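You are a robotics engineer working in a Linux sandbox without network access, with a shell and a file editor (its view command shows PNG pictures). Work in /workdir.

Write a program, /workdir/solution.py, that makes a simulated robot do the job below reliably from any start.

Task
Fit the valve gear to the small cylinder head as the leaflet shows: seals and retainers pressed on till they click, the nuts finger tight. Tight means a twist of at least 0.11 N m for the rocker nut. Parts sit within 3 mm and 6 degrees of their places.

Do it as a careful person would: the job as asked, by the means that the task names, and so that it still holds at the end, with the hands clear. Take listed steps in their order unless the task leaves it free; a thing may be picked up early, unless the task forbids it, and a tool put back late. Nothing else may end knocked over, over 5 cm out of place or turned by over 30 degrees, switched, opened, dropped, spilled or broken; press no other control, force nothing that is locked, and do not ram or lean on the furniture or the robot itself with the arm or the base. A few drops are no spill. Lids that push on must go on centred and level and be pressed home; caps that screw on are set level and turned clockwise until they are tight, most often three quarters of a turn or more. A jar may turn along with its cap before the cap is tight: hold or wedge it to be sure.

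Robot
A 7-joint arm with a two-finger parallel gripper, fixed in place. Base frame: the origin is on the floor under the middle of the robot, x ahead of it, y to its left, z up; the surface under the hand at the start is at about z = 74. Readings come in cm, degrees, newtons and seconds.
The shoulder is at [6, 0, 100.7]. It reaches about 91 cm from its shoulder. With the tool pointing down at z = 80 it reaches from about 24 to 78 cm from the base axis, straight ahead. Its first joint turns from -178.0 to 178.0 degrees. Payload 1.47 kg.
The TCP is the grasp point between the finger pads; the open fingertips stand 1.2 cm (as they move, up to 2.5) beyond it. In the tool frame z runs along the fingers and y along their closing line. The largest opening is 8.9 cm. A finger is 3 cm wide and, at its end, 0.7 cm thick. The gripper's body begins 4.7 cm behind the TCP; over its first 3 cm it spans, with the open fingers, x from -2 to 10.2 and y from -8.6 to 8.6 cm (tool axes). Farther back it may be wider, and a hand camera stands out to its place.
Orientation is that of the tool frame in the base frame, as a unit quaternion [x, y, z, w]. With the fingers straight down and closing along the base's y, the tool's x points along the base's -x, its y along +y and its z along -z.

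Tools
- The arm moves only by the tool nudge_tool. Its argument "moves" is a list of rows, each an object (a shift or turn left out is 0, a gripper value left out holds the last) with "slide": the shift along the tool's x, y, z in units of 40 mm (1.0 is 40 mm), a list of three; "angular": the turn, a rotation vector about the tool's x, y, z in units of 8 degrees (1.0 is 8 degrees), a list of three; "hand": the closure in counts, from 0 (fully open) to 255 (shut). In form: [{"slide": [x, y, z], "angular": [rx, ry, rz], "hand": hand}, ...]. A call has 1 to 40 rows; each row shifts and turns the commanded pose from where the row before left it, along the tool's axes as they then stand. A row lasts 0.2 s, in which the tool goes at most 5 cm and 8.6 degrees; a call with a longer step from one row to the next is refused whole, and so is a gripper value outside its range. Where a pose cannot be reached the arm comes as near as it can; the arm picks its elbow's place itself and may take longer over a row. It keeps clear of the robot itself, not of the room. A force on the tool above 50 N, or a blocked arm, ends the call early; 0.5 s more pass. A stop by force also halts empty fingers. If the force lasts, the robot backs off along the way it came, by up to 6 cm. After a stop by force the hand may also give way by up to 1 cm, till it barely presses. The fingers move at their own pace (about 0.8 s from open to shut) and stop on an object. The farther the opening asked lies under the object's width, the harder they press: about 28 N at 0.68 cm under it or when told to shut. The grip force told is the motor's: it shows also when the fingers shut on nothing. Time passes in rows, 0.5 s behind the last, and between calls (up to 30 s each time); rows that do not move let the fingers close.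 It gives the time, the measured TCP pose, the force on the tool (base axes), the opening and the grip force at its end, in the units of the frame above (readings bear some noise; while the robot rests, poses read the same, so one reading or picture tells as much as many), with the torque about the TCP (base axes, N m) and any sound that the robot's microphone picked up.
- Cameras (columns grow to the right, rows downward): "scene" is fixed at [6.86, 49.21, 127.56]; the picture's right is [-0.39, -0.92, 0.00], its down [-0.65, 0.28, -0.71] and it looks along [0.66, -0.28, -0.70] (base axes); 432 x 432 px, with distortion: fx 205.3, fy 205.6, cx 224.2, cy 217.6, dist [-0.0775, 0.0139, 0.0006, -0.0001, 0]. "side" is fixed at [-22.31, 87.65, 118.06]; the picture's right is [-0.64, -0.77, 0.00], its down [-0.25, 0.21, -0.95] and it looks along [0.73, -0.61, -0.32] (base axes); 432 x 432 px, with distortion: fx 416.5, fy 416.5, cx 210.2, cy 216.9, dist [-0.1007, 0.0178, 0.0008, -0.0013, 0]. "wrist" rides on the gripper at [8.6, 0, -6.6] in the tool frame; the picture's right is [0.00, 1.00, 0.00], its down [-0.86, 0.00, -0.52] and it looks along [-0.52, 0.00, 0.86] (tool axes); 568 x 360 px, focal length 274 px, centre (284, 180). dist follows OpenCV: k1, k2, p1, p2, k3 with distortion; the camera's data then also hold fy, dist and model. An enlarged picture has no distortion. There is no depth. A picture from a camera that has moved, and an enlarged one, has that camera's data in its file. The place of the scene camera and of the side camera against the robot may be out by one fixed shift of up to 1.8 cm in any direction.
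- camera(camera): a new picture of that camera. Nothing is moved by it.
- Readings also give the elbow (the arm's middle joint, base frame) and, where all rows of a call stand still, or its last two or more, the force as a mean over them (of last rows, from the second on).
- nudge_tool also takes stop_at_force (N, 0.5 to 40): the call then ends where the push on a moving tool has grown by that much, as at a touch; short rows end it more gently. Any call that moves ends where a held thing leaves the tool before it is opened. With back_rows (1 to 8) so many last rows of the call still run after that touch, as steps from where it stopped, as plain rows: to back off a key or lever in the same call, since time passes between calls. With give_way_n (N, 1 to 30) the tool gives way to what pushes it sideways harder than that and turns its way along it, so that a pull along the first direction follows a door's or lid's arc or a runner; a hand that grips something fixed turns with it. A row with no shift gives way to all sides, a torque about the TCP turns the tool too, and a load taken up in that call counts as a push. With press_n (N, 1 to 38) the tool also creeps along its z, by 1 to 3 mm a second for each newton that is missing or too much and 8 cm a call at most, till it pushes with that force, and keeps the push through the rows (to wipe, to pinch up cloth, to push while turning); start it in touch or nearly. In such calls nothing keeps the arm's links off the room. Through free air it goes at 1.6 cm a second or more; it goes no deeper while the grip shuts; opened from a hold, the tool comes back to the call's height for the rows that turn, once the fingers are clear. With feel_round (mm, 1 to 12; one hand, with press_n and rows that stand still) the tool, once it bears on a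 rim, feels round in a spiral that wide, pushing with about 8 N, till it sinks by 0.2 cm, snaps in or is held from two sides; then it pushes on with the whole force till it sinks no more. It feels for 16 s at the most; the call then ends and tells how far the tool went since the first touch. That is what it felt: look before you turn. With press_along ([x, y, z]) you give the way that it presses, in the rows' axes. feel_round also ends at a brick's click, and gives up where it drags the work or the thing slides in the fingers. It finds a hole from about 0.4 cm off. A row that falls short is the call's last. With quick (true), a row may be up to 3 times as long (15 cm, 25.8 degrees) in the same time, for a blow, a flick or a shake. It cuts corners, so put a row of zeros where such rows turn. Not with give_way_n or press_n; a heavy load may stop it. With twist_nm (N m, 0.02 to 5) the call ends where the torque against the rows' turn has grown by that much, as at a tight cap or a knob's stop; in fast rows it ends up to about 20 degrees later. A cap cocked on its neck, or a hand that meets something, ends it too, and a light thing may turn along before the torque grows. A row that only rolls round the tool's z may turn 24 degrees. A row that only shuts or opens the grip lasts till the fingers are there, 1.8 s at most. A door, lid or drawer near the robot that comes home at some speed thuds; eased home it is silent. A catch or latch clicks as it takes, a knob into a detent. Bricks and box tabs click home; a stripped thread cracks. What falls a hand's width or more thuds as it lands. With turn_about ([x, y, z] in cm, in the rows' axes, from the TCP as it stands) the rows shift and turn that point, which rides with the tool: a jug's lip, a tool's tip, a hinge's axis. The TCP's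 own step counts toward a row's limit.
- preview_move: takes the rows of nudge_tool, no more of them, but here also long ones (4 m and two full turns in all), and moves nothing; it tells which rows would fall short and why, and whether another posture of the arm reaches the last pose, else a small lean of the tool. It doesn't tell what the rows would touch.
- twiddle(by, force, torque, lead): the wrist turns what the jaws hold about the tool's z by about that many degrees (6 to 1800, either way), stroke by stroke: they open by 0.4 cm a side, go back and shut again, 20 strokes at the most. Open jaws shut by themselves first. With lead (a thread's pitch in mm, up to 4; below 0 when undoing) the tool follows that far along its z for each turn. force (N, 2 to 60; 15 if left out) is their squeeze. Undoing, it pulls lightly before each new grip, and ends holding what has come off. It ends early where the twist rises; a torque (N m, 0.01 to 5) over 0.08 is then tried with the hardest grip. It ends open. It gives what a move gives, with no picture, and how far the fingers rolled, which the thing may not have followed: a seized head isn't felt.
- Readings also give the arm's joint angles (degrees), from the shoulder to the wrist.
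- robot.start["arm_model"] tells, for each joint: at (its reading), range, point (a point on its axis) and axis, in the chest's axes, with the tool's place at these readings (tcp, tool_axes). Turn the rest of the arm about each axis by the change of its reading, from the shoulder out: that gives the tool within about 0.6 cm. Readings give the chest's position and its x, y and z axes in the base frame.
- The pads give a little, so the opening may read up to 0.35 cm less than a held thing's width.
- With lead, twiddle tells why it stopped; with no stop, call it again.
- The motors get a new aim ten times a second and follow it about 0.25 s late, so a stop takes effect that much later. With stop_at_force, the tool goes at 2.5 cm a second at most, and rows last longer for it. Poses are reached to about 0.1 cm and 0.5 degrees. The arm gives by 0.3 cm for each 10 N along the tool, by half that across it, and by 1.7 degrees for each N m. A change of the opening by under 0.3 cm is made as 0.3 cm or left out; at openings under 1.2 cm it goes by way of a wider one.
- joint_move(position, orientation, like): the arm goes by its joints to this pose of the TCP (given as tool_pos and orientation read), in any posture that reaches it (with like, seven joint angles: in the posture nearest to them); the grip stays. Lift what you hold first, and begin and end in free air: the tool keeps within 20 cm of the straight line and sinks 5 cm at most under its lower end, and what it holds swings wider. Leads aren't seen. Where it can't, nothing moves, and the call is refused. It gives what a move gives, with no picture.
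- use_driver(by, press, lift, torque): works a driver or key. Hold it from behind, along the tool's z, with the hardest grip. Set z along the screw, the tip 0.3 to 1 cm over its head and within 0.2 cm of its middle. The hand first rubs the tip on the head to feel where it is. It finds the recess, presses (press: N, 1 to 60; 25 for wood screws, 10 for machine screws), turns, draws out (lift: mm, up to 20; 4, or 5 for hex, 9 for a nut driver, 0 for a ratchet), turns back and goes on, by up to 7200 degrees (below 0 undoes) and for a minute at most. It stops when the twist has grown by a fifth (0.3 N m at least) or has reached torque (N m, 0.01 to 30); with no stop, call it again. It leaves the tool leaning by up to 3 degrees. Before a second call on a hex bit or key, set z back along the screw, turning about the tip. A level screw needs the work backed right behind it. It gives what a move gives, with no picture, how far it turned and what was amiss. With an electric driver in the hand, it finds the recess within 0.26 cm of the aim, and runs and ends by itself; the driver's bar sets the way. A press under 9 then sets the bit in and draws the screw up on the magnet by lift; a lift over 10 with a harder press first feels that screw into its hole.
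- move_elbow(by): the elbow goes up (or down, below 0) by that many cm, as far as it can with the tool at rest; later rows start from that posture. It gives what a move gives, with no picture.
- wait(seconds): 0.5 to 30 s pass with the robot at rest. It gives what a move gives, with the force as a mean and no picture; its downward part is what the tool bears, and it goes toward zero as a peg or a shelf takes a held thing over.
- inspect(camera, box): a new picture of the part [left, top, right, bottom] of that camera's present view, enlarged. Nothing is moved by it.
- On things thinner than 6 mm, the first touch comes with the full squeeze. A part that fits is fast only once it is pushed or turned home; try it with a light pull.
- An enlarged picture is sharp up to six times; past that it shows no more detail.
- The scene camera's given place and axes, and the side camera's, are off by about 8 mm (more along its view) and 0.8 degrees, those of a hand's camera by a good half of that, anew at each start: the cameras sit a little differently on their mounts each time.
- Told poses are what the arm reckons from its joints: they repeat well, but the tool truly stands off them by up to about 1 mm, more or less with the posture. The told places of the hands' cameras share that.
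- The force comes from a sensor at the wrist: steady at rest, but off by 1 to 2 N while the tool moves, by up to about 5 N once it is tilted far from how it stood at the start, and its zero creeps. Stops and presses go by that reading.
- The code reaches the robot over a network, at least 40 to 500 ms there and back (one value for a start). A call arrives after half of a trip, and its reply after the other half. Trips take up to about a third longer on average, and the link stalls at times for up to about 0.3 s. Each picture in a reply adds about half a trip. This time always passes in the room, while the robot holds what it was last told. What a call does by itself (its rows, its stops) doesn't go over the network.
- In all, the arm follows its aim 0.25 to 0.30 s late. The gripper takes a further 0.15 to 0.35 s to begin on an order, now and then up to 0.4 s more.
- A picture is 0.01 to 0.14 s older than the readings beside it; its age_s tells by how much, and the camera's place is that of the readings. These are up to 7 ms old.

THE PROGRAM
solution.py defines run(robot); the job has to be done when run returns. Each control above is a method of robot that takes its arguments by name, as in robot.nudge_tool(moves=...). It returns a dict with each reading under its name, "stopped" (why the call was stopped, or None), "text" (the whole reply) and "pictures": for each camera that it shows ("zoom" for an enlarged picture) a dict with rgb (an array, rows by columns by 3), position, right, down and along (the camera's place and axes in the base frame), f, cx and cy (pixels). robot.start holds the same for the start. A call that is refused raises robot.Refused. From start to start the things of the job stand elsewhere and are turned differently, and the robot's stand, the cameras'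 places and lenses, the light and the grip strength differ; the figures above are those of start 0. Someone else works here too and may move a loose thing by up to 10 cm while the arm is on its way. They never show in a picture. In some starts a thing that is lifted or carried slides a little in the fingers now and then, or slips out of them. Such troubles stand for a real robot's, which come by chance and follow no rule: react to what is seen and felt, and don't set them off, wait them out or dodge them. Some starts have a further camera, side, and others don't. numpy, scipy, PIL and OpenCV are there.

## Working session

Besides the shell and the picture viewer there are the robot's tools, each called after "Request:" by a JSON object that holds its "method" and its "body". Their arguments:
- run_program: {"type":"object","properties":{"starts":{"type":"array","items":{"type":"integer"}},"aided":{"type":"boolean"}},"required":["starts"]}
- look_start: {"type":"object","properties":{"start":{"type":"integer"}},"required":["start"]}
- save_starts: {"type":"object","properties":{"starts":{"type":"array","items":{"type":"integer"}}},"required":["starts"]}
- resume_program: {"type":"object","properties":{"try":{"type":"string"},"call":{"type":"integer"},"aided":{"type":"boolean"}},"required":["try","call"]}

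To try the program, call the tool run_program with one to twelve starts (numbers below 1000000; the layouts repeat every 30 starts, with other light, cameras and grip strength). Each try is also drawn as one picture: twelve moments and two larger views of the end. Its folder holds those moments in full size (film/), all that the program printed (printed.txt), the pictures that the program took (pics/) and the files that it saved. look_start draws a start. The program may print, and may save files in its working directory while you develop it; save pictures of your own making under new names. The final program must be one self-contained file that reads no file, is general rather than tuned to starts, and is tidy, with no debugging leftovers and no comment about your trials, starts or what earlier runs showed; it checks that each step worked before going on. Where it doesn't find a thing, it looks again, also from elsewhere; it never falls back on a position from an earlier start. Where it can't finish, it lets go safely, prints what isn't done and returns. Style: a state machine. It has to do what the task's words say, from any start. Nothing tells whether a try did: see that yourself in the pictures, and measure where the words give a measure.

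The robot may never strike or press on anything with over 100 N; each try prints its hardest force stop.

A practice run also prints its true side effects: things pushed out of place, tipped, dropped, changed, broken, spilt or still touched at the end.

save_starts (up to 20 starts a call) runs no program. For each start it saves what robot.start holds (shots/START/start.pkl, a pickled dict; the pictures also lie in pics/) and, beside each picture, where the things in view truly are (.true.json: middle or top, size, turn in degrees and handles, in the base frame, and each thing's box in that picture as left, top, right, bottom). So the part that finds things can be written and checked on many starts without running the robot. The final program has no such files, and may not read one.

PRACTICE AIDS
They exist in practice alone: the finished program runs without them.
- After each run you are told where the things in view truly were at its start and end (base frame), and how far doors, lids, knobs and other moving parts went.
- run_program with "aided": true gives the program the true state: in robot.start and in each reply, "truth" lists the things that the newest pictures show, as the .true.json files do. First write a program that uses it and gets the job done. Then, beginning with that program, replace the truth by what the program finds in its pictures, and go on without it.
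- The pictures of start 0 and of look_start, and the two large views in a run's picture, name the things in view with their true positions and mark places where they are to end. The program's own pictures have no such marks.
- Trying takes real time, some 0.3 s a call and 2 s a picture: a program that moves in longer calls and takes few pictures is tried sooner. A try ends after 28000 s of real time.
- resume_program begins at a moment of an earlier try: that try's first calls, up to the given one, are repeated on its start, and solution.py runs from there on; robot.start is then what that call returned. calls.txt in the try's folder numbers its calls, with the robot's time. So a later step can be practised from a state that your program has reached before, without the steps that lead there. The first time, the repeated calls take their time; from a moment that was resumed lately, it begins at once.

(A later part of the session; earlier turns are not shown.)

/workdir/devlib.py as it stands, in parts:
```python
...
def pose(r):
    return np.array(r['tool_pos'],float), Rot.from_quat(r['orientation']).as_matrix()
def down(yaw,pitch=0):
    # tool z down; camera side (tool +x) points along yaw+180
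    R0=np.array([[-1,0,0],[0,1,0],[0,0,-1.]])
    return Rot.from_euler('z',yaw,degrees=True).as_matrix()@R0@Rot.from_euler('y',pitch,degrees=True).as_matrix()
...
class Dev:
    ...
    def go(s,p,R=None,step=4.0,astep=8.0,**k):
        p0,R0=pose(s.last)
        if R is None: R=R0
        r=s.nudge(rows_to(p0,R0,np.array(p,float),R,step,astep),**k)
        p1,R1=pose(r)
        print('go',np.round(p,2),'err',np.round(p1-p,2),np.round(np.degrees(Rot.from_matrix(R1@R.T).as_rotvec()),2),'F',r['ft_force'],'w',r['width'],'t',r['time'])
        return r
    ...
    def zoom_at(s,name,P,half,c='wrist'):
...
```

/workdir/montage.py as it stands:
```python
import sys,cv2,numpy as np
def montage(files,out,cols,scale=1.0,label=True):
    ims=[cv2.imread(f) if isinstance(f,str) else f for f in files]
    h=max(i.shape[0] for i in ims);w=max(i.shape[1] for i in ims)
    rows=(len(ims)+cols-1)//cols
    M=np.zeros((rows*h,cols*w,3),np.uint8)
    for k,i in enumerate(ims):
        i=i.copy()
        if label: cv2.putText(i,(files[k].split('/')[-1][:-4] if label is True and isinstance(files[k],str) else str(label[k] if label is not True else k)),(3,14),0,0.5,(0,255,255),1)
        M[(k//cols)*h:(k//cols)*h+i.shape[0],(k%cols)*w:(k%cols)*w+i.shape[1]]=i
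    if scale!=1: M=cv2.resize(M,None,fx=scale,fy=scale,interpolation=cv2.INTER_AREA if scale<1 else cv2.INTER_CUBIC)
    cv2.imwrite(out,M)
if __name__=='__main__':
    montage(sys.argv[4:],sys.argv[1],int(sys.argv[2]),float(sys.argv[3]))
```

View /workdir/v/a.png

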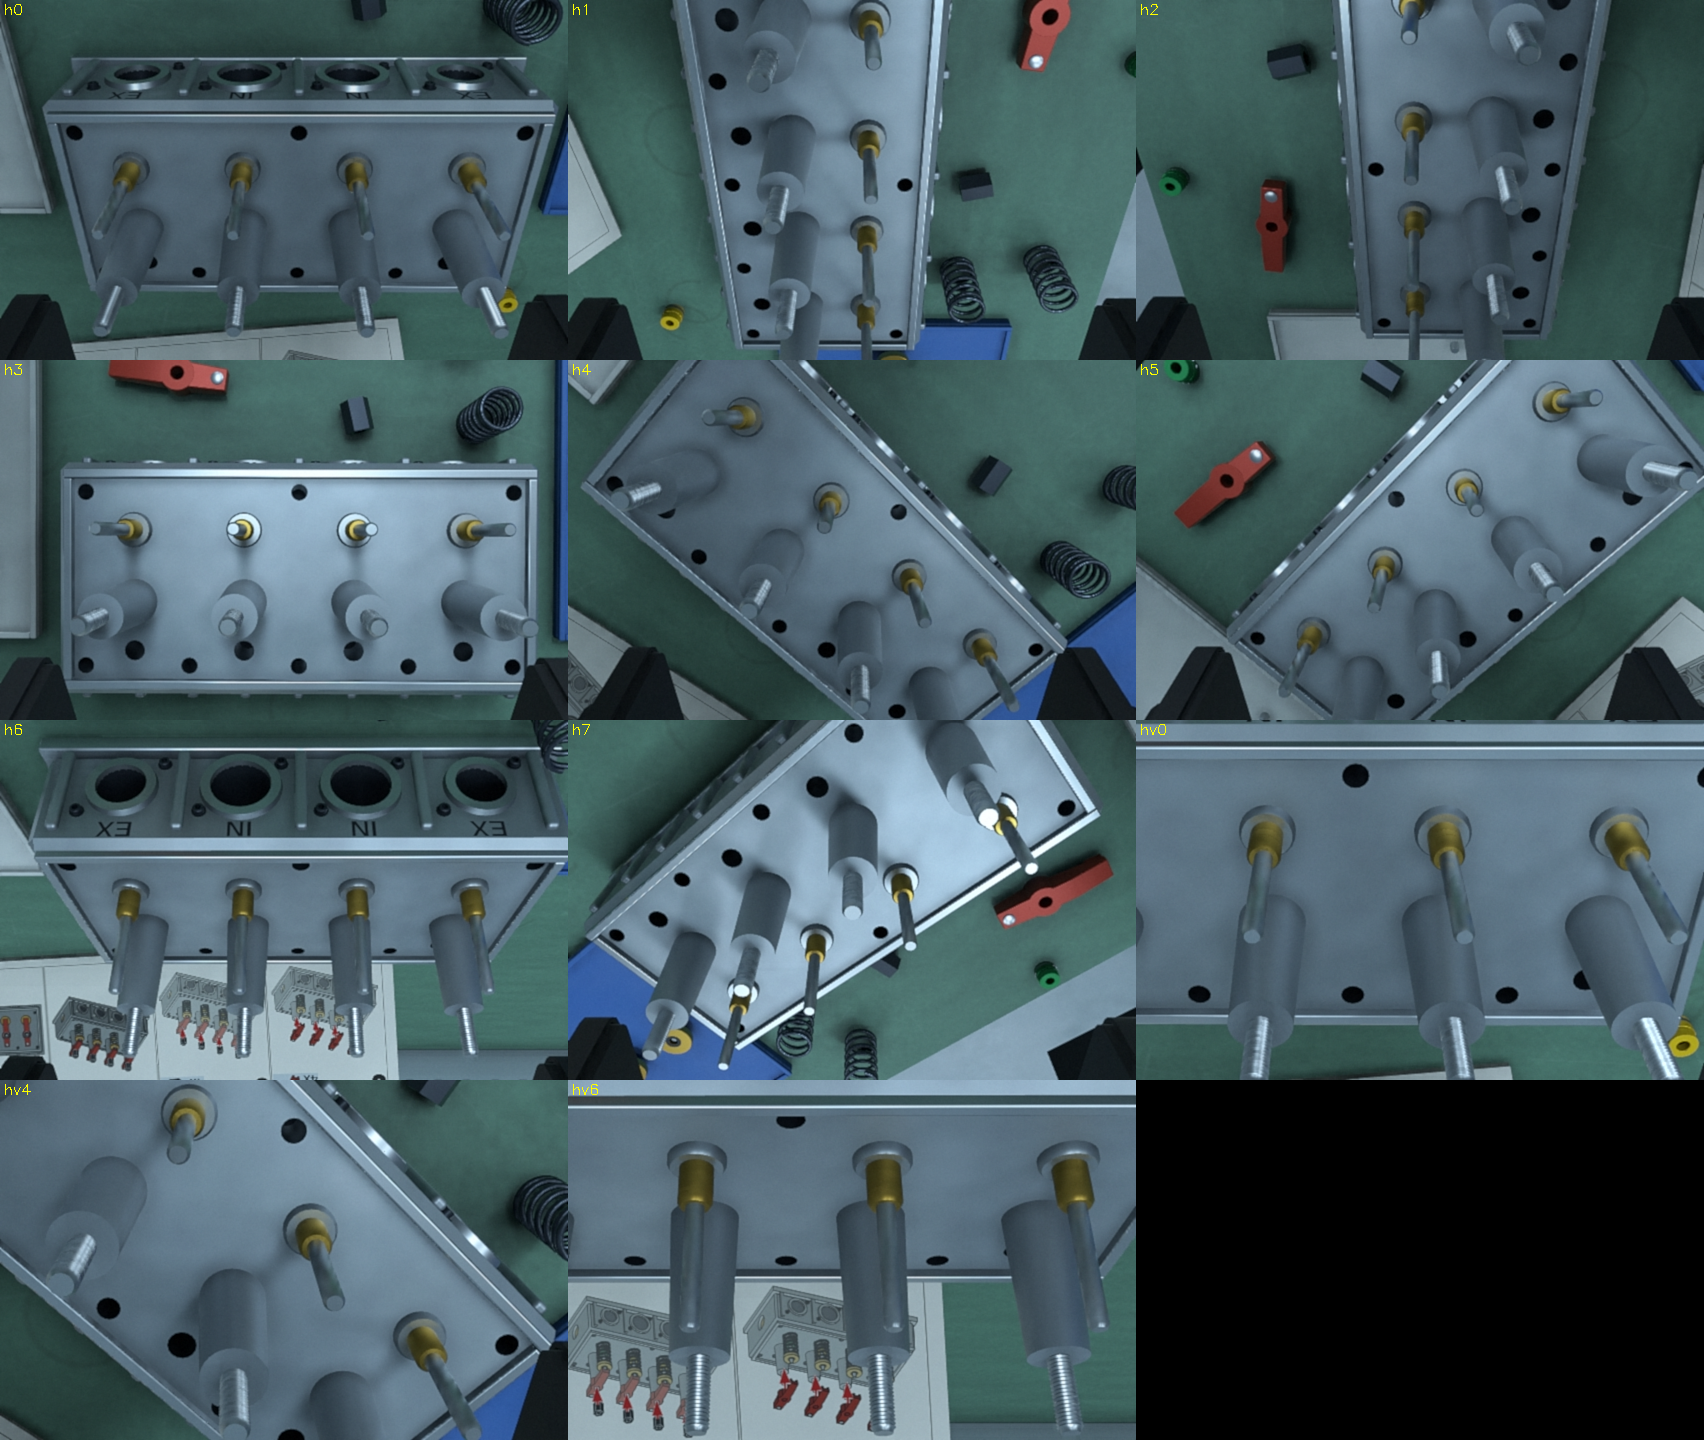

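```bash
cd /workdir; cat > ba.py <<'E'
import pickle,cv2,numpy as np
from scipy.spatial.transform import Rotation as Rot
from scipy.optimize import least_squares
R='runs/007_start0/'
D=[pickle.load(open(R+n+'.pkl','rb')) for n in 'h0 h1 h2 h3 h4 h5 h6 h7 hv0 hv4 hv6'.split()]
def blobs(d):
    g=cv2.GaussianBlur(d['rgb'].astype(np.float32).mean(2),(0,0),0.7)
    bg=cv2.morphologyEx(g,cv2.MORPH_CLOSE,np.ones((41,41),np.uint8))
    m=(g<0.42*bg).astype(np.uint8)
    out=[]
    for c in cv2.findContours(m,cv2.RETR_EXTERNAL,cv2.CHAIN_APPROX_NONE)[0]:
        if len(c)<15: continue
        (x,y),(a,b),t=cv2.fitEllipse(c)
        if abs(cv2.contourArea(c)/(np.pi*a*b/4)-1)<0.04 and max(a,b)<40: out.append((x+.5,y+.5,a,b))
    return np.array(out)
def cam(d,c):
    M=np.c_[d['right'],d['down'],d['along']]
    u,_,vt=np.linalg.svd(M); M=u@vt
    return d['position']+M@c[:3],M@Rot.from_rotvec(c[3:6]).as_matrix()
def proj(d,c,P):
    o,M=cam(d,c); q=(np.asarray(P)-o)@M
    return q[...,:2]/q[...,2:]*d['f']*(1+c[6])+[d['cx'],d['cy']]
def back(d,c,uv,z):
    o,M=cam(d,c); r=np.c_[(uv-[d['cx'],d['cy']])/d['f'],np.ones(len(uv))]@M.T
    return o+r*((z-o[2])/r[:,2])[:,None]
B=[blobs(d) for d in D]
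c=np.zeros(7)
uv=np.array([[86,132],[299,132],[514,133],[134,290],[244,291],[353,291],[463,291],[86,305],[189,306],[299,306],[408,306],[512,307]],float)
P=back(D[3],c,uv,80.5)
for it,tol in enumerate((22,14,6,3)):
    obs=[]
    for i,(d,b) in enumerate(zip(D,B)):
        q=proj(d,c,P)
        for j in range(12):
            e=np.linalg.norm(b[:,:2]-q[j],axis=1)
            if e.min()<tol: obs.append((i,j,b[e.argmin()]))
    def res(x):
        cc=np.r_[x[:6],0]; PP=np.c_[x[7:].reshape(12,2),np.full(12,x[6])]
        return np.concatenate([proj(D[i],cc,PP[j])-b[:2] for i,j,b in obs])
    s=least_squares(res,np.r_[c[:6],P[0,2],P[:,:2].ravel()],loss='soft_l1')
    c=np.r_[s.x[:6],0]; P=np.c_[s.x[7:].reshape(12,2),np.full(12,s.x[6])]
    print(len(obs),np.sqrt((s.fun**2).mean()),c[:3],np.degrees(c[3:6]),P[0,2])
for i in range(len(D)):
    e=np.array([s.fun[2*k:2*k+2] for k,o in enumerate(obs) if o[0]==i]); print(i,len(e),e.mean(0).round(2),e.std(0).round(2),D[i]['f'])
ctr=P[[0,2,7,11]].mean(0); print(ctr); print((P-ctr).round(3))
for j in range(12): print(j,np.mean([max(b[2:])/D[i]['f']*((P[j]-D[i]['position'])@D[i]['along']) for i,jj,b in obs if jj==j]).round(2),end='; ')
pickle.dump((c,P),open('cal0.pkl','wb'))
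def tri(items):
    s=least_squares(lambda p:np.concatenate([proj(D[i],c,p)-uv for i,uv in items]),ctr); return (s.x-ctr).round(2),np.abs(s.fun).max().round(1)
print()
print('stem tip +2.7',tri([(8,(1464-1136,937-720)),(9,(333,1303-1080)),(10,(895-568,1326-1080)),(3,(369,529-360)),(7,(811,1011-720) if 0 else (811-568,1011-720))]))
print('stud tip +2.7',tri([(3,(378,627-360)),(7,(742-568,991-720)),(0,(366,331))]))
E
python3 ba.py
```

```text
Traceback (most recent call last):
  File "/workdir/ba.py", line 26, in <module>
    B=[blobs(d) for d in D]
       ~~~~~^^^
  File "/workdir/ba.py", line 14, in blobs
    if abs(cv2.contourArea(c)/(np.pi*a*b/4)-1)<0.04 and max(a,b)<40: out.append((x+.5,y+.5,a,b))
           ~~~~~~~~~~~~~~~~~~^^~~~~~~~~~~~~
ZeroDivisionError: float division by zero
```

```bash
cd /workdir; sed -i 's/if abs(cv2.contourArea(c)/if a*b>1 and abs(cv2.contourArea(c)/' ba.py; python3 ba.py
```

```text
69 0.21835064161771345 [-0.05921228 -0.10350159 -0.02713423] [-0.37019637 -0.49683217  0.05512292] 80.71221094343994
69 0.21835064161771345 [-0.05921228 -0.10350159 -0.02713423] [-0.37019637 -0.49683217  0.05512292] 80.71221094343994
69 0.21835064161771345 [-0.05921228 -0.10350159 -0.02713423] [-0.37019637 -0.49683217  0.05512292] 80.71221094343994
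69 0.21835064161771345 [-0.05921228 -0.10350159 -0.02713423] [-0.37019637 -0.49683217  0.05512292] 80.71221094343994
0 6 [-0.06 -0.1 ] [0.15 0.06] 529.3
1 10 [-0.15 -0.24] [0.15 0.12] 531.3
2 9 [0.05 0.27] [0.08 0.15] 531.0
3 12 [0.06 0.04] [0.11 0.16] 529.9
4 6 [ 0.06 -0.22] [0.2 0.1] 445.3
5 6 [0.25 0.05] [0.12 0.06] 446.1
6 0 nan nan 548.9
7 9 [-0.22  0.3 ] [0.16 0.1 ] 531.3
8 4 [0.19 0.17] [0.06 0.1 ] 829.8
9 4 [ 0.14 -0.28] [0.07 0.06] 692.2
10 3 [-0.21 -0.24] [0.01 0.05] 901.2
[50.12739237 20.02877788 80.71221094]
[[-4.6660e+00 -1.1461e+01  0.0000e+00]
 [-4.6630e+00 -3.0000e-03  0.0000e+00]
 [-4.6670e+00  1.1454e+01  0.0000e+00]
 [ 3.8390e+00 -8.8110e+00  0.0000e+00]
 [ 3.8390e+00 -2.9400e+00  0.0000e+00]
 [ 3.8480e+00  2.9410e+00  0.0000e+00]
 [ 3.8420e+00  8.8180e+00  0.0000e+00]
 [ 4.6690e+00 -1.1449e+01  0.0000e+00]
 [ 4.6680e+00 -5.8750e+00  0.0000e+00]
 [ 4.6690e+00  0.0000e+00  0.0000e+00]
 [ 4.6610e+00  5.8740e+00  0.0000e+00]
 [ 4.6630e+00  1.1456e+01  0.0000e+00]]
0 0.81; 1 0.77; 2 0.8; 3 0.98; 4 0.99; 5 0.99; 6 0.97; 7 0.77; 8 0.78; 9 0.77; 10 0.78; 11 0.78; 
stem tip +2.7 (array([-2.62,  2.92,  5.8 ]), np.float64(2.0))
stud tip +2.7 (array([1.17, 2.91, 7.76]), np.float64(0.6))/workdir/ba.py:44: RuntimeWarning: Mean of empty slice.
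  e=np.array([s.fun[2*k:2*k+2] for k,o in enumerate(obs) if o[0]==i]); print(i,len(e),e.mean(0).round(2),e.std(0).round(2),D[i]['f'])
numpy/_core/_methods.py:144: RuntimeWarning: invalid value encountered in scalar divide
  ret = ret.dtype.type(ret / rcount)
numpy/_core/_methods.py:222: RuntimeWarning: Degrees of freedom <= 0 for slice
  ret = _var(a, axis=axis, dtype=dtype, out=out, ddof=ddof,
numpy/_core/_methods.py:180: RuntimeWarning: invalid value encountered in divide
  arrmean = um.true_divide(arrmean, div, out=arrmean,
numpy/_core/_methods.py:214: RuntimeWarning: invalid value encountered in scalar divide
  ret = ret.dtype.type(ret / rcount)
```

```bash
cd /workdir; python3 - <<'E'
import json,glob,collections
S=collections.defaultdict(collections.Counter)
for f in glob.glob('shots/*/pics/000_scene.true.json'):
    for t in json.load(open(f))['things']: S[t['name']][tuple(t['size'])]+=1
for k,v in S.items(): print(k,dict(v))
E
cat > exp.py <<'E'
def run(robot):
    d=Dev(robot)
    H=np.array([50.13,20.03,80.71])
    def look(P,dist,yaw,pitch,up=0.0):
        R=down(yaw,pitch)
        al=R@np.array([-.5182,0,.8553]); dn=R@np.array([-.8553,0,-.5182])
        v=al-up*dn; v/=np.linalg.norm(v)
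        p=np.array(P)-v*dist-R@np.array([8.57,0,-6.71])
        az=np.degrees(np.arctan2(p[1],p[0]-6)); j7=(az-yaw)%360-180
        cur=pose(d.last)[0]
        if cur[2]<93: d.go([cur[0],cur[1],95])
        q=p.copy(); q[2]=max(q[2],95)
        d.last=robot.joint_move(position=list(q),orientation=list(Rot.from_matrix(R).as_quat()),like=[az,0,0,90,0,90,j7])
        if q[2]>p[2]: d.go(p,R)
    S=H+[-2.62,2.94,5.8]; U=H+[1.17,2.94,7.76]
    look(S,16,0,0,0.55); d.zoom_at('stem_top',S,2); d.zoom_at('stud_top',U,2)
    look(S,18,0,-35,0.0); d.zoom_at('stem_side',S-[0,0,2],4.6)
    look(S,20,80,-35,0.0); d.zoom_at('stem_side2',S-[-2,0,2],5.5)
    # parts
    for n,P,yaw,h in (('rock',[37.5,11.8,74.8],-8,3.0),('seal',[31.7,51.6,74.7],50,1.3),('ret',[45.0,56.1,75.8],50,1.8),('nut',[47.1,-24.1,74.8],-20,1.6),('spr',[34.4,30.5,76.2],50,3)):
        look(P,17,yaw,0,0.55); d.zoom_at(n+'_top',P,h)
        look(P,19,yaw,-38,0); d.zoom_at(n+'_side',P,h)
E
cat devlib.py exp.py > solution.py
```

```text
checking spring {(2.6, 2.6, 4.4): 120}
rocker arm {(2.2, 7.5, 1.6): 119}
stem seal {(1.6, 1.6, 1.4): 87}
spring retainer {(2.7, 2.7, 1.0): 90}
rocker nut {(1.6, 1.8, 2.0): 64}
```

Request:
{"method": "run_program", "body": {"starts": [0]}}

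```text
start 0: the program crashed; ended at 44 s after 26 calls; force stops 0; side effects: none; picture: runs/008_start0/film.png
truly, at the start (base frame, cm): checking spring middle [45.9, 65.3, 76.2], turned 179.0 degrees; rocker arm middle [40.7, -17.3, 75.6], turned -63.0 degrees; checking spring middle [59.3, 45.5, 76.2], turned 45.0 degrees; rocker arm middle [59.6, -6.0, 74.8], turned 48.0 degrees; checking spring middle [34.4, 30.5, 76.2], turned 127.0 degrees; rocker arm middle [37.5, 11.8, 74.8], turned -8.0 degrees; checking spring middle [40.4, 31.5, 76.2], turned 177.0 degrees; rocker arm middle [37.9, -8.7, 75.6], turned 17.0 degrees; stem seal middle [31.7, 51.6, 74.7], turned -170.0 degrees; spring retainer middle [45.0, 56.1, 75.8], turned -90.0 degrees; rocker nut middle [47.1, -24.1, 74.8], turned -164.0 degrees; stem seal middle [60.6, 60.9, 74.7], turned -39.0 degrees; spring retainer middle [45.0, 50.7, 75.8], turned -90.0 degrees; rocker nut middle [67.9, -19.4, 74.8], turned 107.0 degrees; stem seal middle [62.4, 35.9, 74.7], turned 154.0 degrees; spring retainer middle [45.0, 45.3, 75.8], turned -90.0 degrees
truly, at the end (base frame, cm): checking spring middle [45.9, 65.3, 76.2], turned 179.0 degrees; rocker arm middle [40.7, -17.3, 75.6], turned -63.0 degrees; checking spring middle [59.3, 45.5, 76.2], turned 45.0 degrees; rocker arm middle [59.6, -6.0, 74.8], turned 48.0 degrees; checking spring middle [34.4, 30.5, 76.2], turned 127.0 degrees; rocker arm middle [37.5, 11.8, 74.8], turned -8.0 degrees; checking spring middle [40.4, 31.5, 76.2], turned 177.0 degrees; rocker arm middle [37.9, -8.7, 75.6], turned 17.0 degrees; stem seal middle [31.7, 51.6, 74.7], turned -170.0 degrees; spring retainer middle [45.0, 56.1, 75.8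], turned -90.0 degrees; rocker nut middle [47.1, -24.1, 74.8], turned -164.0 degrees; stem seal middle [60.6, 60.9, 74.7], turned -39.0 degrees; spring retainer middle [45.0, 50.7, 75.8], turned -90.0 degrees; rocker nut middle [67.9, -19.4, 74.8], turned 107.0 degrees; stem seal middle [62.4, 35.9, 74.7], turned 154.0 degrees; spring retainer middle [45.0, 45.3, 75.8], turned -90.0 degrees
go [41.91 22.97 93.19] err [-0.06 -0.01 -0.07] [-0.14 -0.02  0.07] F [-0.4, -0.2, -0.7] w 8.88 t 6.2
go [46.22 15.65 94.  ] err [-0.07 -0.04 -0.02] [-0.14 -0.05 -0.06] F [0.1, -0.1, -0.4] w 8.88 t 12.4
go [45.28 10.71 85.08] err [-0.03 -0.06 -0.01] [-0.23  0.02 -0.26] F [0.2, 0.1, 0.0] w 8.88 t 19.9
go [45.25 10.65 95.  ] err [ 0.05 -0.02  0.09] [-0.02 -0.23  0.  ] F [0.0, -0.1, -0.3] w 8.88 t 21.9
go [30.69 12.76 81.53] err [-0.05 -0.07  0.07] [-0.   -0.14 -0.12] F [-0.1, 0.0, -0.1] w 8.88 t 25.9
go [30.64 12.69 95.  ] err [ 0.02  0.02 -0.07] [ 0.07 -0.01  0.15] F [-0.1, 0.3, -0.3] w 8.88 t 28.3
go [36.75 57.62 84.98] err [ 0.02 -0.04  0.02] [-0.1  -0.05  0.05] F [-0.2, 0.1, -0.2] w 8.88 t 33.1
go [36.77 57.58 95.  ] err [ 0.06 -0.05 -0.08] [0. 0. 0.] F [0.1, 0.1, 0.0] w 8.88 t 35.9
go [27.28 46.33 81.43] err [ 0.12 -0.05 -0.  ] [-0.01  0.17 -0.08] F [-0.2, 0.0, -0.1] w 8.88 t 41.1
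go [27.4  46.28 95.  ] err [-0.21  0.   -0.03] [-0.09 -0.24  0.24] F [0.0, -0.1, -0.2] w 8.88 t 43.3
Traceback (most recent call last):
  File "solution.py", line 77, in run
    look(P,17,yaw,0,0.55); d.zoom_at(n+'_top',P,h)
    ~~~~^^^^^^^^^^^^^^^^^
  File "solution.py", line 69, in look
    d.last=robot.joint_move(position=list(q),orientation=list(Rot.from_matrix(R).as_quat()),like=[az,0,0,90,0,90,j7])
           ~~~~~~~~~~~~~~~~^^^^^^^^^^^^^^^^^^^^^^^^^^^^^^^^^^^^^^^^^^^^^^^^^^^^^^^^^^^^^^^^^^^^^^^^^^^^^^^^^^^^^^^^^^
Refused: it found no way there; nothing moved
```

```bash
cd /workdir; cat > ov.py <<'E'
import pickle,cv2,numpy as np
from scipy.spatial.transform import Rotation as Rot
from montage import montage
c,P=pickle.load(open('cal0.pkl','rb'))
def cam(d):
    M=np.c_[d['right'],d['down'],d['along']]
    u,_,vt=np.linalg.svd(M); M=u@vt
    return d['position']+M@c[:3],M@Rot.from_rotvec(c[3:6]).as_matrix()
def proj(d,P):
    o,M=cam(d); q=(np.asarray(P,float)-o)@M
    return q[...,:2]/q[...,2:]*d['f']+[d['cx'],d['cy']]
def rect(f,O,a,b,ea,eb,S,step=0.5):
    d=pickle.load(open(f+'.pkl','rb')); O=np.array(O,float);a=np.array(a,float);b=np.array(b,float)
    A,B=np.meshgrid(np.arange(ea[0],ea[1],1/S),np.arange(eb[1],eb[0],-1/S))
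    uv=proj(d,O+A[...,None]*a+B[...,None]*b).astype(np.float32)-.5
    im=cv2.remap(d['rgb'][...,::-1],uv[...,0],uv[...,1],cv2.INTER_CUBIC)
    im=(255*(im/255.)**0.6).astype(np.uint8); o=im.copy()
    for x in np.arange(np.ceil(ea[0]/step)*step,ea[1],step):
        u=int(round((x-ea[0])*S)); cv2.line(o,(u,0),(u,9999),(0,0,255) if abs(x)<1e-6 else (0,255,255),1); cv2.putText(im,f'{x:.1f}',(u,im.shape[0]-4),0,0.35,(255,255,255),1)
    for y in np.arange(np.ceil(eb[0]/step)*step,eb[1],step):
        v=int(round((eb[1]-y)*S)); cv2.line(o,(0,v),(9999,v),(0,0,255) if abs(y)<1e-6 else (0,255,255),1); cv2.putText(im,f'{y:.1f}',(0,v),0,0.35,(255,255,255),1)
    return cv2.addWeighted(o,0.3,im,0.7,0)
def dirv(a): return np.array([np.cos(np.radians(a)),np.sin(np.radians(a)),0])
Z=[0,0,1]
if __name__=='__main__':
    R='runs/008_start0/'; H=np.array([50.127,20.029,80.712])
    X=[1,0,0];Y=[0,1,0]
    montage([rect(R+'stem_top',H+[-2.62,2.94,5.8],X,Y,(-1,1),(-1,1),200,.2),rect(R+'stud_top',H+[1.17,2.94,7.76],X,Y,(-1,1),(-1,1),200,.2),
      rect(R+'seal_top',[31.7,51.6,75.35],X,Y,(-1,1),(-1,1),200,.2),rect(R+'seal_side',[31.7,51.6,74],dirv(140),Z,(-1,1),(-.3,1.7),200,.2)],'v/a.png',4,label=False)
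    montage([rect(R+'stem_side',H+[-2.62,2.94,0],Y,Z,(-2,2),(-1,8.5),70),rect(R+'stem_side2',H+[0,2.94,0],X,Z,(-5,4),(-1,8.5),70),
      rect(R+'rock_top',[37.5,11.8,75.6],dirv(-8),dirv(82),(-2,2),(-4.5,4.5),70),rect(R+'rock_side',np.array([37.5,11.8,74])-0.75*dirv(-8),dirv(82),Z,(-4.5,4.5),(-1,3),70)],'v/b.png',2,label=False)
E
python3 ov.py
```

```text
(no output)
```

View /workdir/v/a.png

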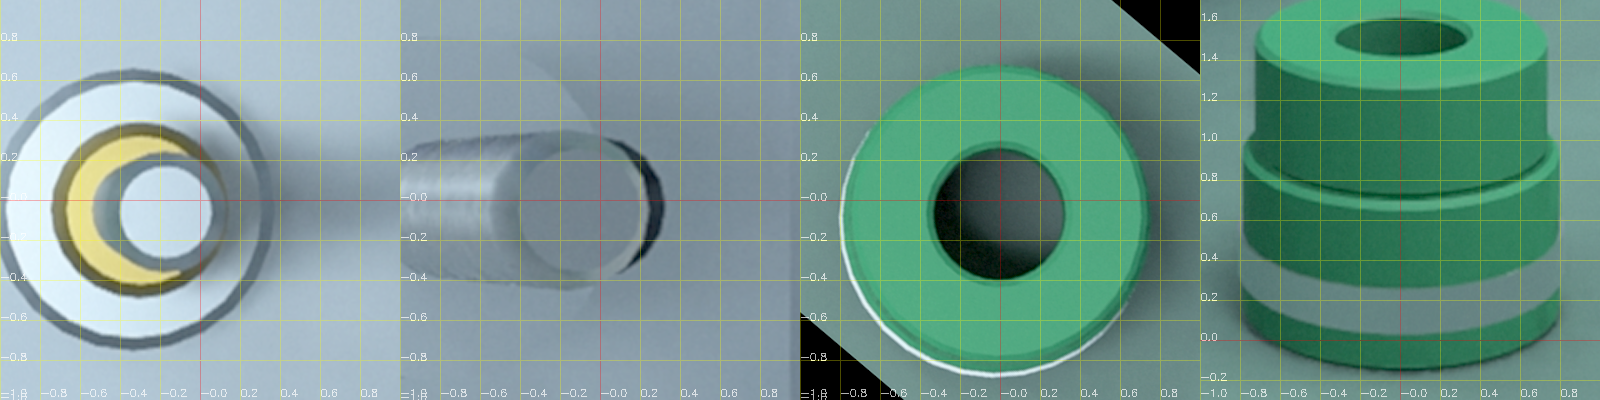

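View /workdir/v/b.png

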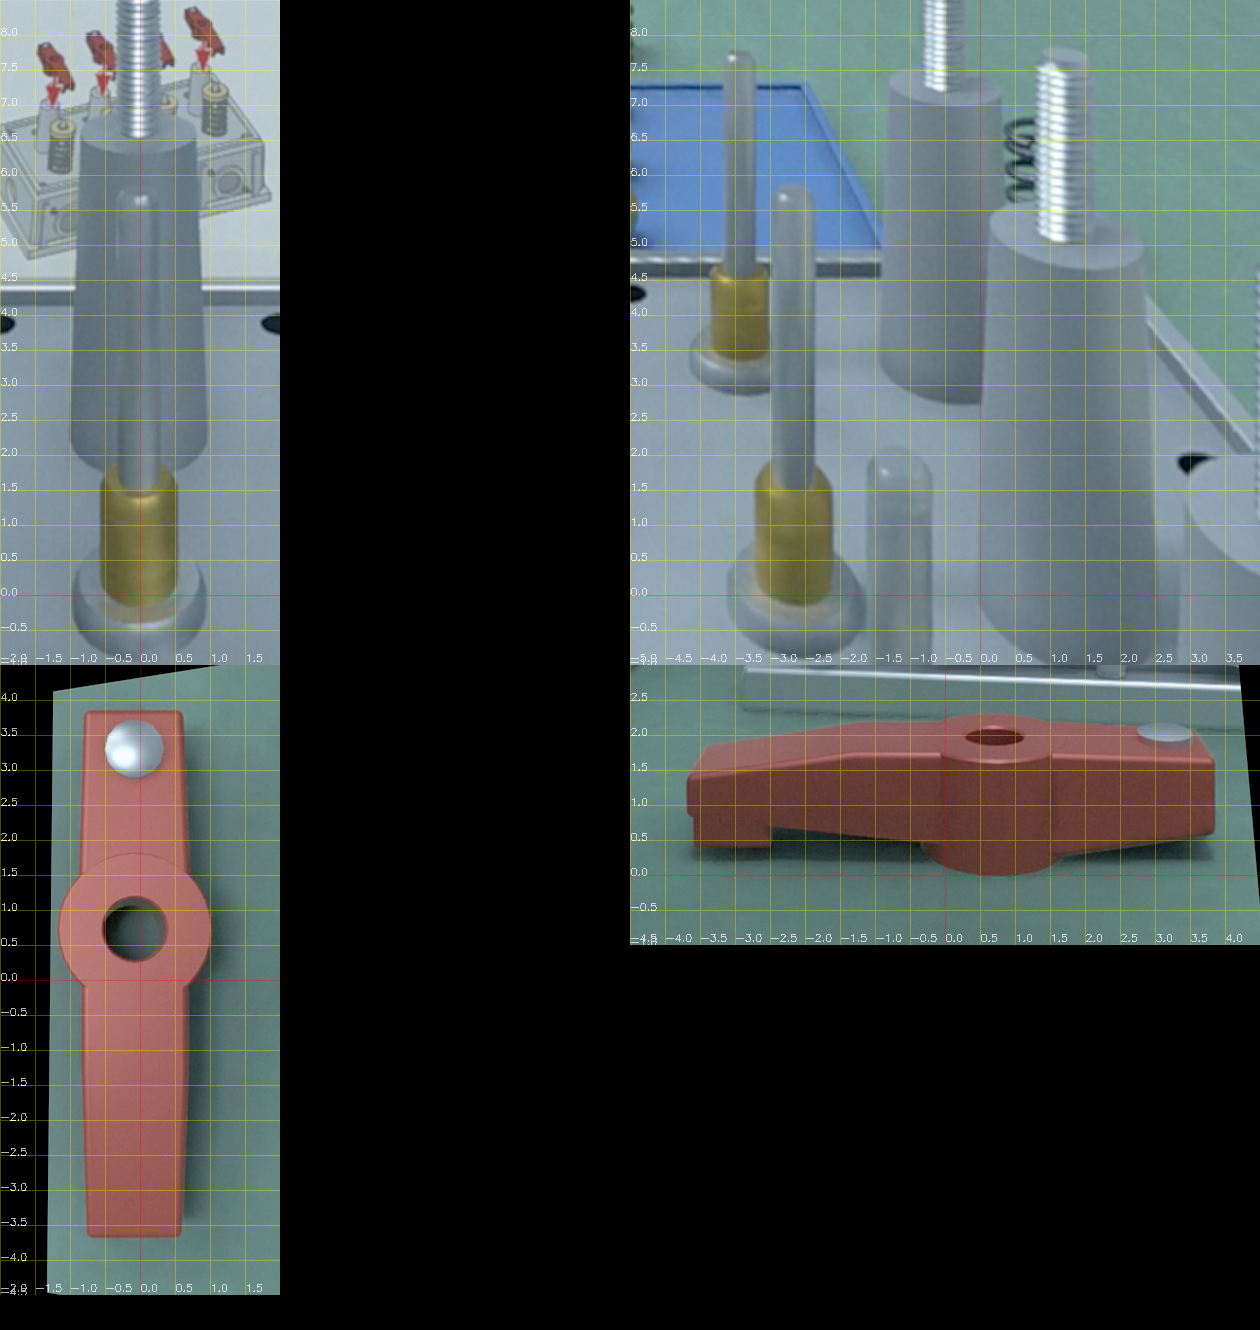

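```bash
cd /workdir; cat > ov2.py <<'E'
from ov import *
R='runs/007_start0/'; H=np.array([50.127,20.029,80.712]); X=[1,0,0];Y=[0,1,0]
ims=[]
for n,y in (('h3',2.94),('h3',-2.94),('h7',2.94),('hv4',2.94),('hv0',2.94),('h1',2.94)):
    ims.append(rect(R+n,H+[-2.7,y,5.75],X,Y,(-.7,.7),(-.7,.7),200,.2))
for n,y in (('h3',2.94),('h3',-2.94),('h7',2.94),('hv4',-2.94),('h2',2.94),('h1',-2.94)):
    ims.append(rect(R+n,H+[1.12,y,7.7],X,Y,(-.7,.7),(-.7,.7),200,.2))
montage(ims,'v/a.png',6,label=False)
E
python3 ov2.py
```

```text
(no output)
```

View /workdir/v/a.png

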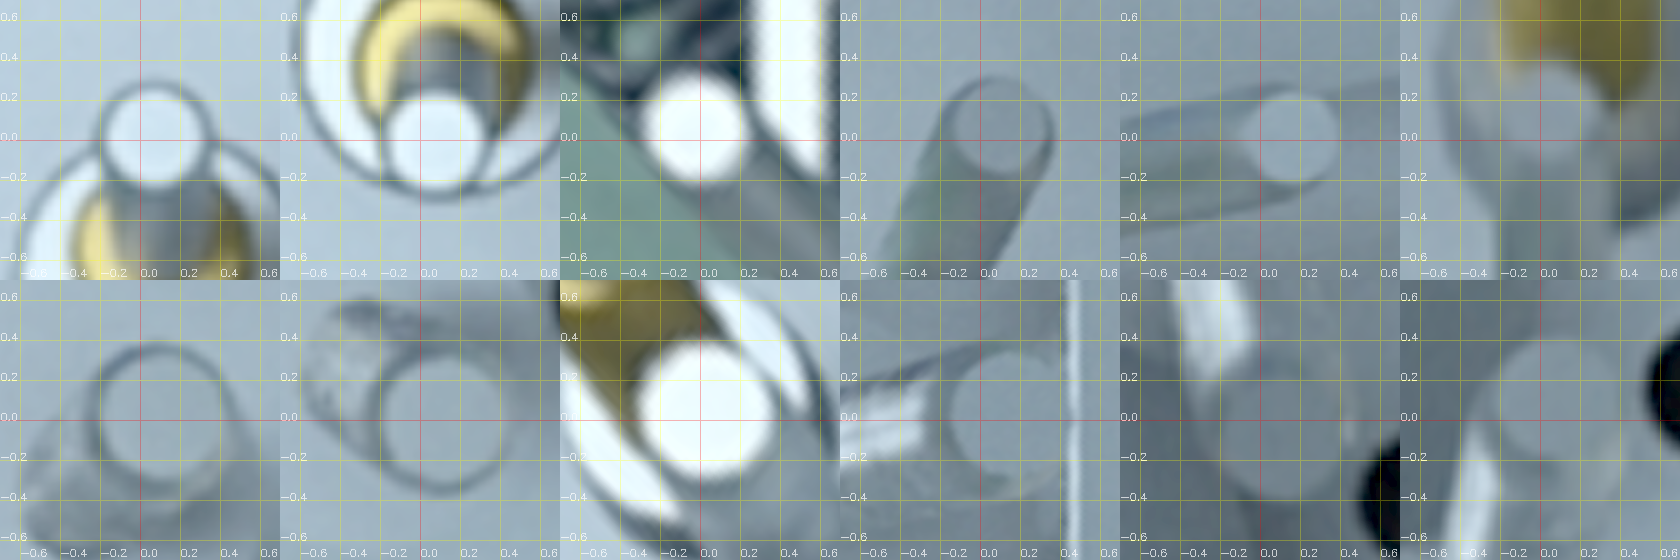

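```bash
cd /workdir; cat >> ba.py <<'E'
print('--- with f')
def res(x):
    cc=np.r_[x[:6],x[-1]]; PP=np.c_[x[7:-1].reshape(12,2),np.full(12,x[6])]
    return np.concatenate([proj(D[i],cc,PP[j])-b[:2] for i,j,b in obs])
s=least_squares(res,np.r_[c[:6],P[0,2],P[:,:2].ravel(),0],loss='soft_l1')
print(np.sqrt((s.fun**2).mean()),s.x[:3],np.degrees(s.x[3:6]),s.x[6],s.x[-1])
cov=np.linalg.inv(s.jac.T@s.jac)*0.04; print(np.sqrt(np.diag(cov))[[0,1,2,3,4,5,6,-1]])
P2=s.x[7:-1].reshape(12,2); ctr=P2[[0,2,7,11]].mean(0); print(ctr,(P2-ctr).round(3).tolist())
for n in ('stem_top','stud_top','stem_side','stem_side2'):
    d=pickle.load(open('runs/008_start0/'+n+'.pkl','rb')); p,Rm=d['tool']
    print(n,(Rm.T@(d['position']-p)).round(3),(Rm.T@d['along']).round(4),d['f'],d['cx'],d['cy'],d['age_s'])
for d in D[:8]:
    p,Rm=d['tool']; print((Rm.T@(d['position']-p)).round(3),(Rm.T@d['along']).round(4),d['f'],d['cx'],d['cy'],d['age_s'])
E
python3 ba.py 2>/dev/null | sed -n '/--- with f/,$p'
```

```text
--- with f
0.21131032744732314 [-0.05981892 -0.08960554  0.10379458] [-0.33883189 -0.49797436  0.05303708] 80.7094162732492 -0.006455677194928171
[0.01412295 0.01354203 0.06488422 0.00049725 0.00049791 0.00087427
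 0.00755303 0.00202419]
[50.1318915 20.0299149] [[-4.675, -11.48], [-4.672, -0.003], [-4.677, 11.472], [3.844, -8.823], [3.843, -2.945], [3.852, 2.946], [3.849, 8.834], [4.679, -11.471], [4.673, -5.886], [4.675, 0.001], [4.666, 5.887], [4.673, 11.48]]
stem_top [ 8.6   -0.043 -6.72 ] [-0.5187  0.0018  0.8549] 1258.8 289.5 825.8 0.033
stud_top [ 8.62  -0.033 -6.72 ] [-0.519   0.0018  0.8547] 1284.5 289.9 490.1 0.042
stem_side [ 8.515  0.033 -6.651] [-0.5181  0.0018  0.8553] 736.6 283.1 248.3 0.015
stem_side2 [ 8.592 -0.028 -6.669] [-5.183e-01  5.000e-04  8.552e-01] 692.9 349.8 233.4 0.019
[ 8.57   0.01  -6.669] [-0.5189  0.0021  0.8548] 529.3 282.6 177.3 0.016
[ 8.63  -0.037 -6.728] [-0.5183  0.0011  0.8552] 531.3 283.4 180.3 0.028
[ 8.65   0.083 -6.702] [-5.164e-01  8.000e-04  8.563e-01] 531.0 284.1 179.2 0.019
[ 8.661e+00  8.000e-03 -6.757e+00] [-5.180e-01  3.000e-04  8.554e-01] 529.9 284.5 180.3 0.024
[ 8.6   -0.061 -6.681] [-0.5185  0.0014  0.855 ] 445.3 284.7 188.4 0.018
[ 8.619  0.052 -6.71 ] [-5.165e-01  6.000e-04  8.563e-01] 446.1 284.1 188.0 0.014
[ 8.549  0.017 -6.672] [-5.188e-01 -1.000e-04  8.550e-01] 548.9 285.5 214.5 0.023
[ 8.667 -0.041 -6.686] [-5.174e-01 -2.000e-04  8.558e-01] 531.3 283.7 179.7 0.042
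```

```bash
cd /workdir; cat > exp.py <<'E'
def run(robot):
    d=Dev(robot)
    H=np.array([50.13,20.03,80.71])
    def mv(p,yaw,pitch=0):
        R=down(yaw,pitch); p=np.array(p,float)
        az=np.degrees(np.arctan2(p[1],p[0]-6)); j7=(az-yaw)%360-180
        d.last=robot.joint_move(position=list(p),orientation=list(Rot.from_matrix(R).as_quat()),like=[az,0,0,90,0,90,j7])
        print(d.last['tool_pos'],d.last['joint angles'])
    mv([55.4,23,95.8],0); d.cam('g0'); d.cam('g1'); d.last=robot.wait(seconds=1); print(d.last['tool_pos']); d.cam('g2'); d.zoom_at('g3',H+[-2.62,2.94,5.8],2)
    mv([50,20,93],0); d.cam('g4')
    mv([45,20,93],0); d.cam('g5')
    mv([50,20,93],80); d.cam('g6')
    mv([50,20,93],-80); d.cam('g7')
    mv([50,20,93],170); d.cam('g8')
    mv([50,20,105],170); d.cam('g9')
    mv([50,20,105],0); d.cam('g10')
    mv([55.4,23,95.8],0); d.cam('g11')
E
cat devlib.py exp.py > solution.py
```

```text
(no output)
```

Request:
{"method": "run_program", "body": {"starts": [0,30]}}

```text
start 0: the program ran to its end; ended at 36 s after 22 calls; force stops 0; side effects: none; picture: runs/009_start0/film.png
truly, at the start (base frame, cm): checking spring middle [45.9, 65.3, 76.2], turned 179.0 degrees; rocker arm middle [40.7, -17.3, 75.6], turned -63.0 degrees; checking spring middle [59.3, 45.5, 76.2], turned 45.0 degrees; rocker arm middle [59.6, -6.0, 74.8], turned 48.0 degrees; checking spring middle [34.4, 30.5, 76.2], turned 127.0 degrees; rocker arm middle [37.5, 11.8, 74.8], turned -8.0 degrees; checking spring middle [40.4, 31.5, 76.2], turned 177.0 degrees; rocker arm middle [37.9, -8.7, 75.6], turned 17.0 degrees; stem seal middle [31.7, 51.6, 74.7], turned -170.0 degrees; spring retainer middle [45.0, 56.1, 75.8], turned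 -90.0 degrees; rocker nut middle [47.1, -24.1, 74.8], turned -164.0 degrees; stem seal middle [60.6, 60.9, 74.7], turned -39.0 degrees; spring retainer middle [45.0, 50.7, 75.8], turned -90.0 degrees; rocker nut middle [67.9, -19.4, 74.8], turned 107.0 degrees; stem seal middle [62.4, 35.9, 74.7], turned 154.0 degrees; spring retainer middle [45.0, 45.3, 75.8], turned -90.0 degrees
truly, at the end (base frame, cm): checking spring middle [45.9, 65.3, 76.2], turned 179.0 degrees; rocker arm middle [40.7, -17.3, 75.6], turned -63.0 degrees; checking spring middle [59.3, 45.5, 76.2], turned 45.0 degrees; rocker arm middle [59.6, -6.0, 74.8], turned 48.0 degrees; checking spring middle [34.4, 30.5, 76.2], turned 127.0 degrees; rocker arm middle [37.5, 11.8, 74.8], turned -8.0 degrees; checking spring middle [40.4, 31.5, 76.2], turned 177.0 degrees; rocker arm middle [37.9, -8.7, 75.6], turned 17.0 degrees; stem seal middle [31.7, 51.6, 74.7], turned -170.0 degrees; spring retainer middle [45.0, 56.1, 75.8], turned -90.0 degrees; rocker nut middle [47.1, -24.1, 74.8], turned -164.0 degrees; stem seal middle [60.6, 60.9, 74.7], turned -39.0 degrees; spring retainer middle [45.0, 50.7, 75.8], turned -90.0 degrees; rocker nut middle [67.9, -19.4, 74.8], turned 107.0 degrees; stem seal middle [62.4, 35.9, 74.7], turned 154.0 degrees; spring retainer middle [45.0, 45.3, 75.8], turned -90.0 degrees
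[55.45, 23.02, 95.74] [5.4, 16.1, 22.2, 99.4, -6.7, 66.1, -150.6]
[55.42, 22.99, 95.77]
[49.99, 19.96, 92.98] [2.7, 5.2, 22.3, 117.5, -2.5, 57.9, -153.8]
[44.96, 20.0, 93.03] [49.3, -3.9, -21.7, 127.3, -2.0, 56.3, -151.4]
[49.96, 19.97, 92.98] [29.1, 4.6, -4.7, 117.8, 0.1, 57.5, 124.4]
[49.96, 19.99, 93.0] [20.2, 4.7, 4.3, 117.7, -0.2, 57.6, -75.5]
[49.96, 19.98, 93.0] [23.3, 4.5, 1.2, 117.9, -0.2, 57.3, 34.4]
[50.0, 20.01, 105.03] [22.9, 0.5, 1.6, 102.8, -0.1, 76.4, 34.3]
[49.99, 19.99, 105.03] [20.5, 0.6, 3.9, 102.6, 0.0, 76.7, -155.5]
[55.39, 23.04, 95.76] [5.0, 15.9, 22.7, 99.7, -6.9, 65.8, -150.2]

start 30: the program ran to its end; ended at 28 s after 22 calls; force stops 0; side effects: none; picture: runs/009_start30/film.png
truly, at the start (base frame, cm): checking spring middle [45.9, 65.3, 76.2], turned 179.0 degrees; rocker arm middle [40.7, -17.3, 75.6], turned -63.0 degrees; checking spring middle [59.3, 45.5, 76.2], turned 45.0 degrees; rocker arm middle [59.6, -6.0, 74.8], turned 48.0 degrees; checking spring middle [34.4, 30.5, 76.2], turned 127.0 degrees; rocker arm middle [37.5, 11.8, 74.8], turned -8.0 degrees; checking spring middle [40.4, 31.5, 76.2], turned 177.0 degrees; rocker arm middle [37.9, -8.7, 75.6], turned 17.0 degrees; stem seal middle [31.7, 51.6, 74.7], turned -170.0 degrees; spring retainer middle [45.0, 56.1, 75.8], turned -90.0 degrees; rocker nut middle [47.1, -24.1, 74.8], turned -164.0 degrees; stem seal middle [60.6, 60.9, 74.7], turned -39.0 degrees; spring retainer middle [45.0, 50.7, 75.8], turned -90.0 degrees; rocker nut middle [67.9, -19.4, 74.8], turned 107.0 degrees; stem seal middle [62.4, 35.9, 74.7], turned 154.0 degrees; spring retainer middle [45.0, 45.3, 75.8], turned -90.0 degrees
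truly, at the end (base frame, cm): checking spring middle [45.9, 65.3, 76.2], turned 179.0 degrees; rocker arm middle [40.7, -17.3, 75.6], turned -63.0 degrees; checking spring middle [59.3, 45.5, 76.2], turned 45.0 degrees; rocker arm middle [59.6, -6.0, 74.8], turned 48.0 degrees; checking spring middle [34.4, 30.5, 76.2], turned 127.0 degrees; rocker arm middle [37.5, 11.8, 74.8], turned -8.0 degrees; checking spring middle [40.4, 31.5, 76.2], turned 177.0 degrees; rocker arm middle [37.9, -8.7, 75.6], turned 17.0 degrees; stem seal middle [31.7, 51.6, 74.7], turned -170.0 degrees; spring retainer middle [45.0, 56.1, 75.8], turned -90.0 degrees; rocker nut middle [47.1, -24.1, 74.8], turned -164.0 degrees; stem seal middle [60.6, 60.9, 74.7], turned -39.0 degrees; spring retainer middle [45.0, 50.7, 75.8], turned -90.0 degrees; rocker nut middle [67.9, -19.4, 74.8], turned 107.0 degrees; stem seal middle [62.4, 35.9, 74.7], turned 154.0 degrees; spring retainer middle [45.0, 45.3, 75.8], turned -90.0 degrees
[55.45, 23.08, 95.73] [5.0, 16.0, 22.6, 99.7, -6.6, 65.6, -150.3]
[55.43, 23.04, 95.78]
[49.99, 19.94, 92.99] [2.3, 5.1, 22.7, 117.7, -2.4, 57.5, -154.0]
[45.0, 19.98, 93.03] [49.4, -3.7, -22.1, 127.1, -1.4, 56.4, -152.0]
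[49.99, 19.98, 92.99] [29.7, 4.8, -5.3, 117.5, 0.2, 57.8, 124.1]
[49.95, 20.01, 93.0] [20.6, 4.7, 3.9, 117.7, -0.4, 57.7, -75.2]
[50.0, 20.01, 93.03] [23.7, 4.8, 0.7, 117.4, 0.0, 57.9, 34.4]
[50.04, 20.01, 105.0] [23.3, 0.8, 1.2, 102.3, 0.0, 76.9, 34.3]
[50.05, 19.99, 105.0] [20.7, 0.7, 3.7, 102.4, 0.1, 76.8, -155.5]
[55.37, 22.99, 95.74] [5.0, 15.9, 22.5, 99.7, -6.5, 65.8, -150.5]
```

```bash
cd /workdir; ls -la --time-style=full-iso runs/*/g0.png runs/*/g11.png
```

```text
-rw-r--r-- 1 agent agent 276703 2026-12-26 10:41:56.172767964 +0000 runs/009_start0/g0.png
-rw-r--r-- 1 agent agent 278347 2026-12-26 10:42:22.129724262 +0000 runs/009_start0/g11.png
-rw-r--r-- 1 agent agent 332205 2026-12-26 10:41:57.644768026 +0000 runs/009_start30/g0.png
-rw-r--r-- 1 agent agent 333945 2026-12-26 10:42:20.133653874 +0000 runs/009_start30/g11.png
```

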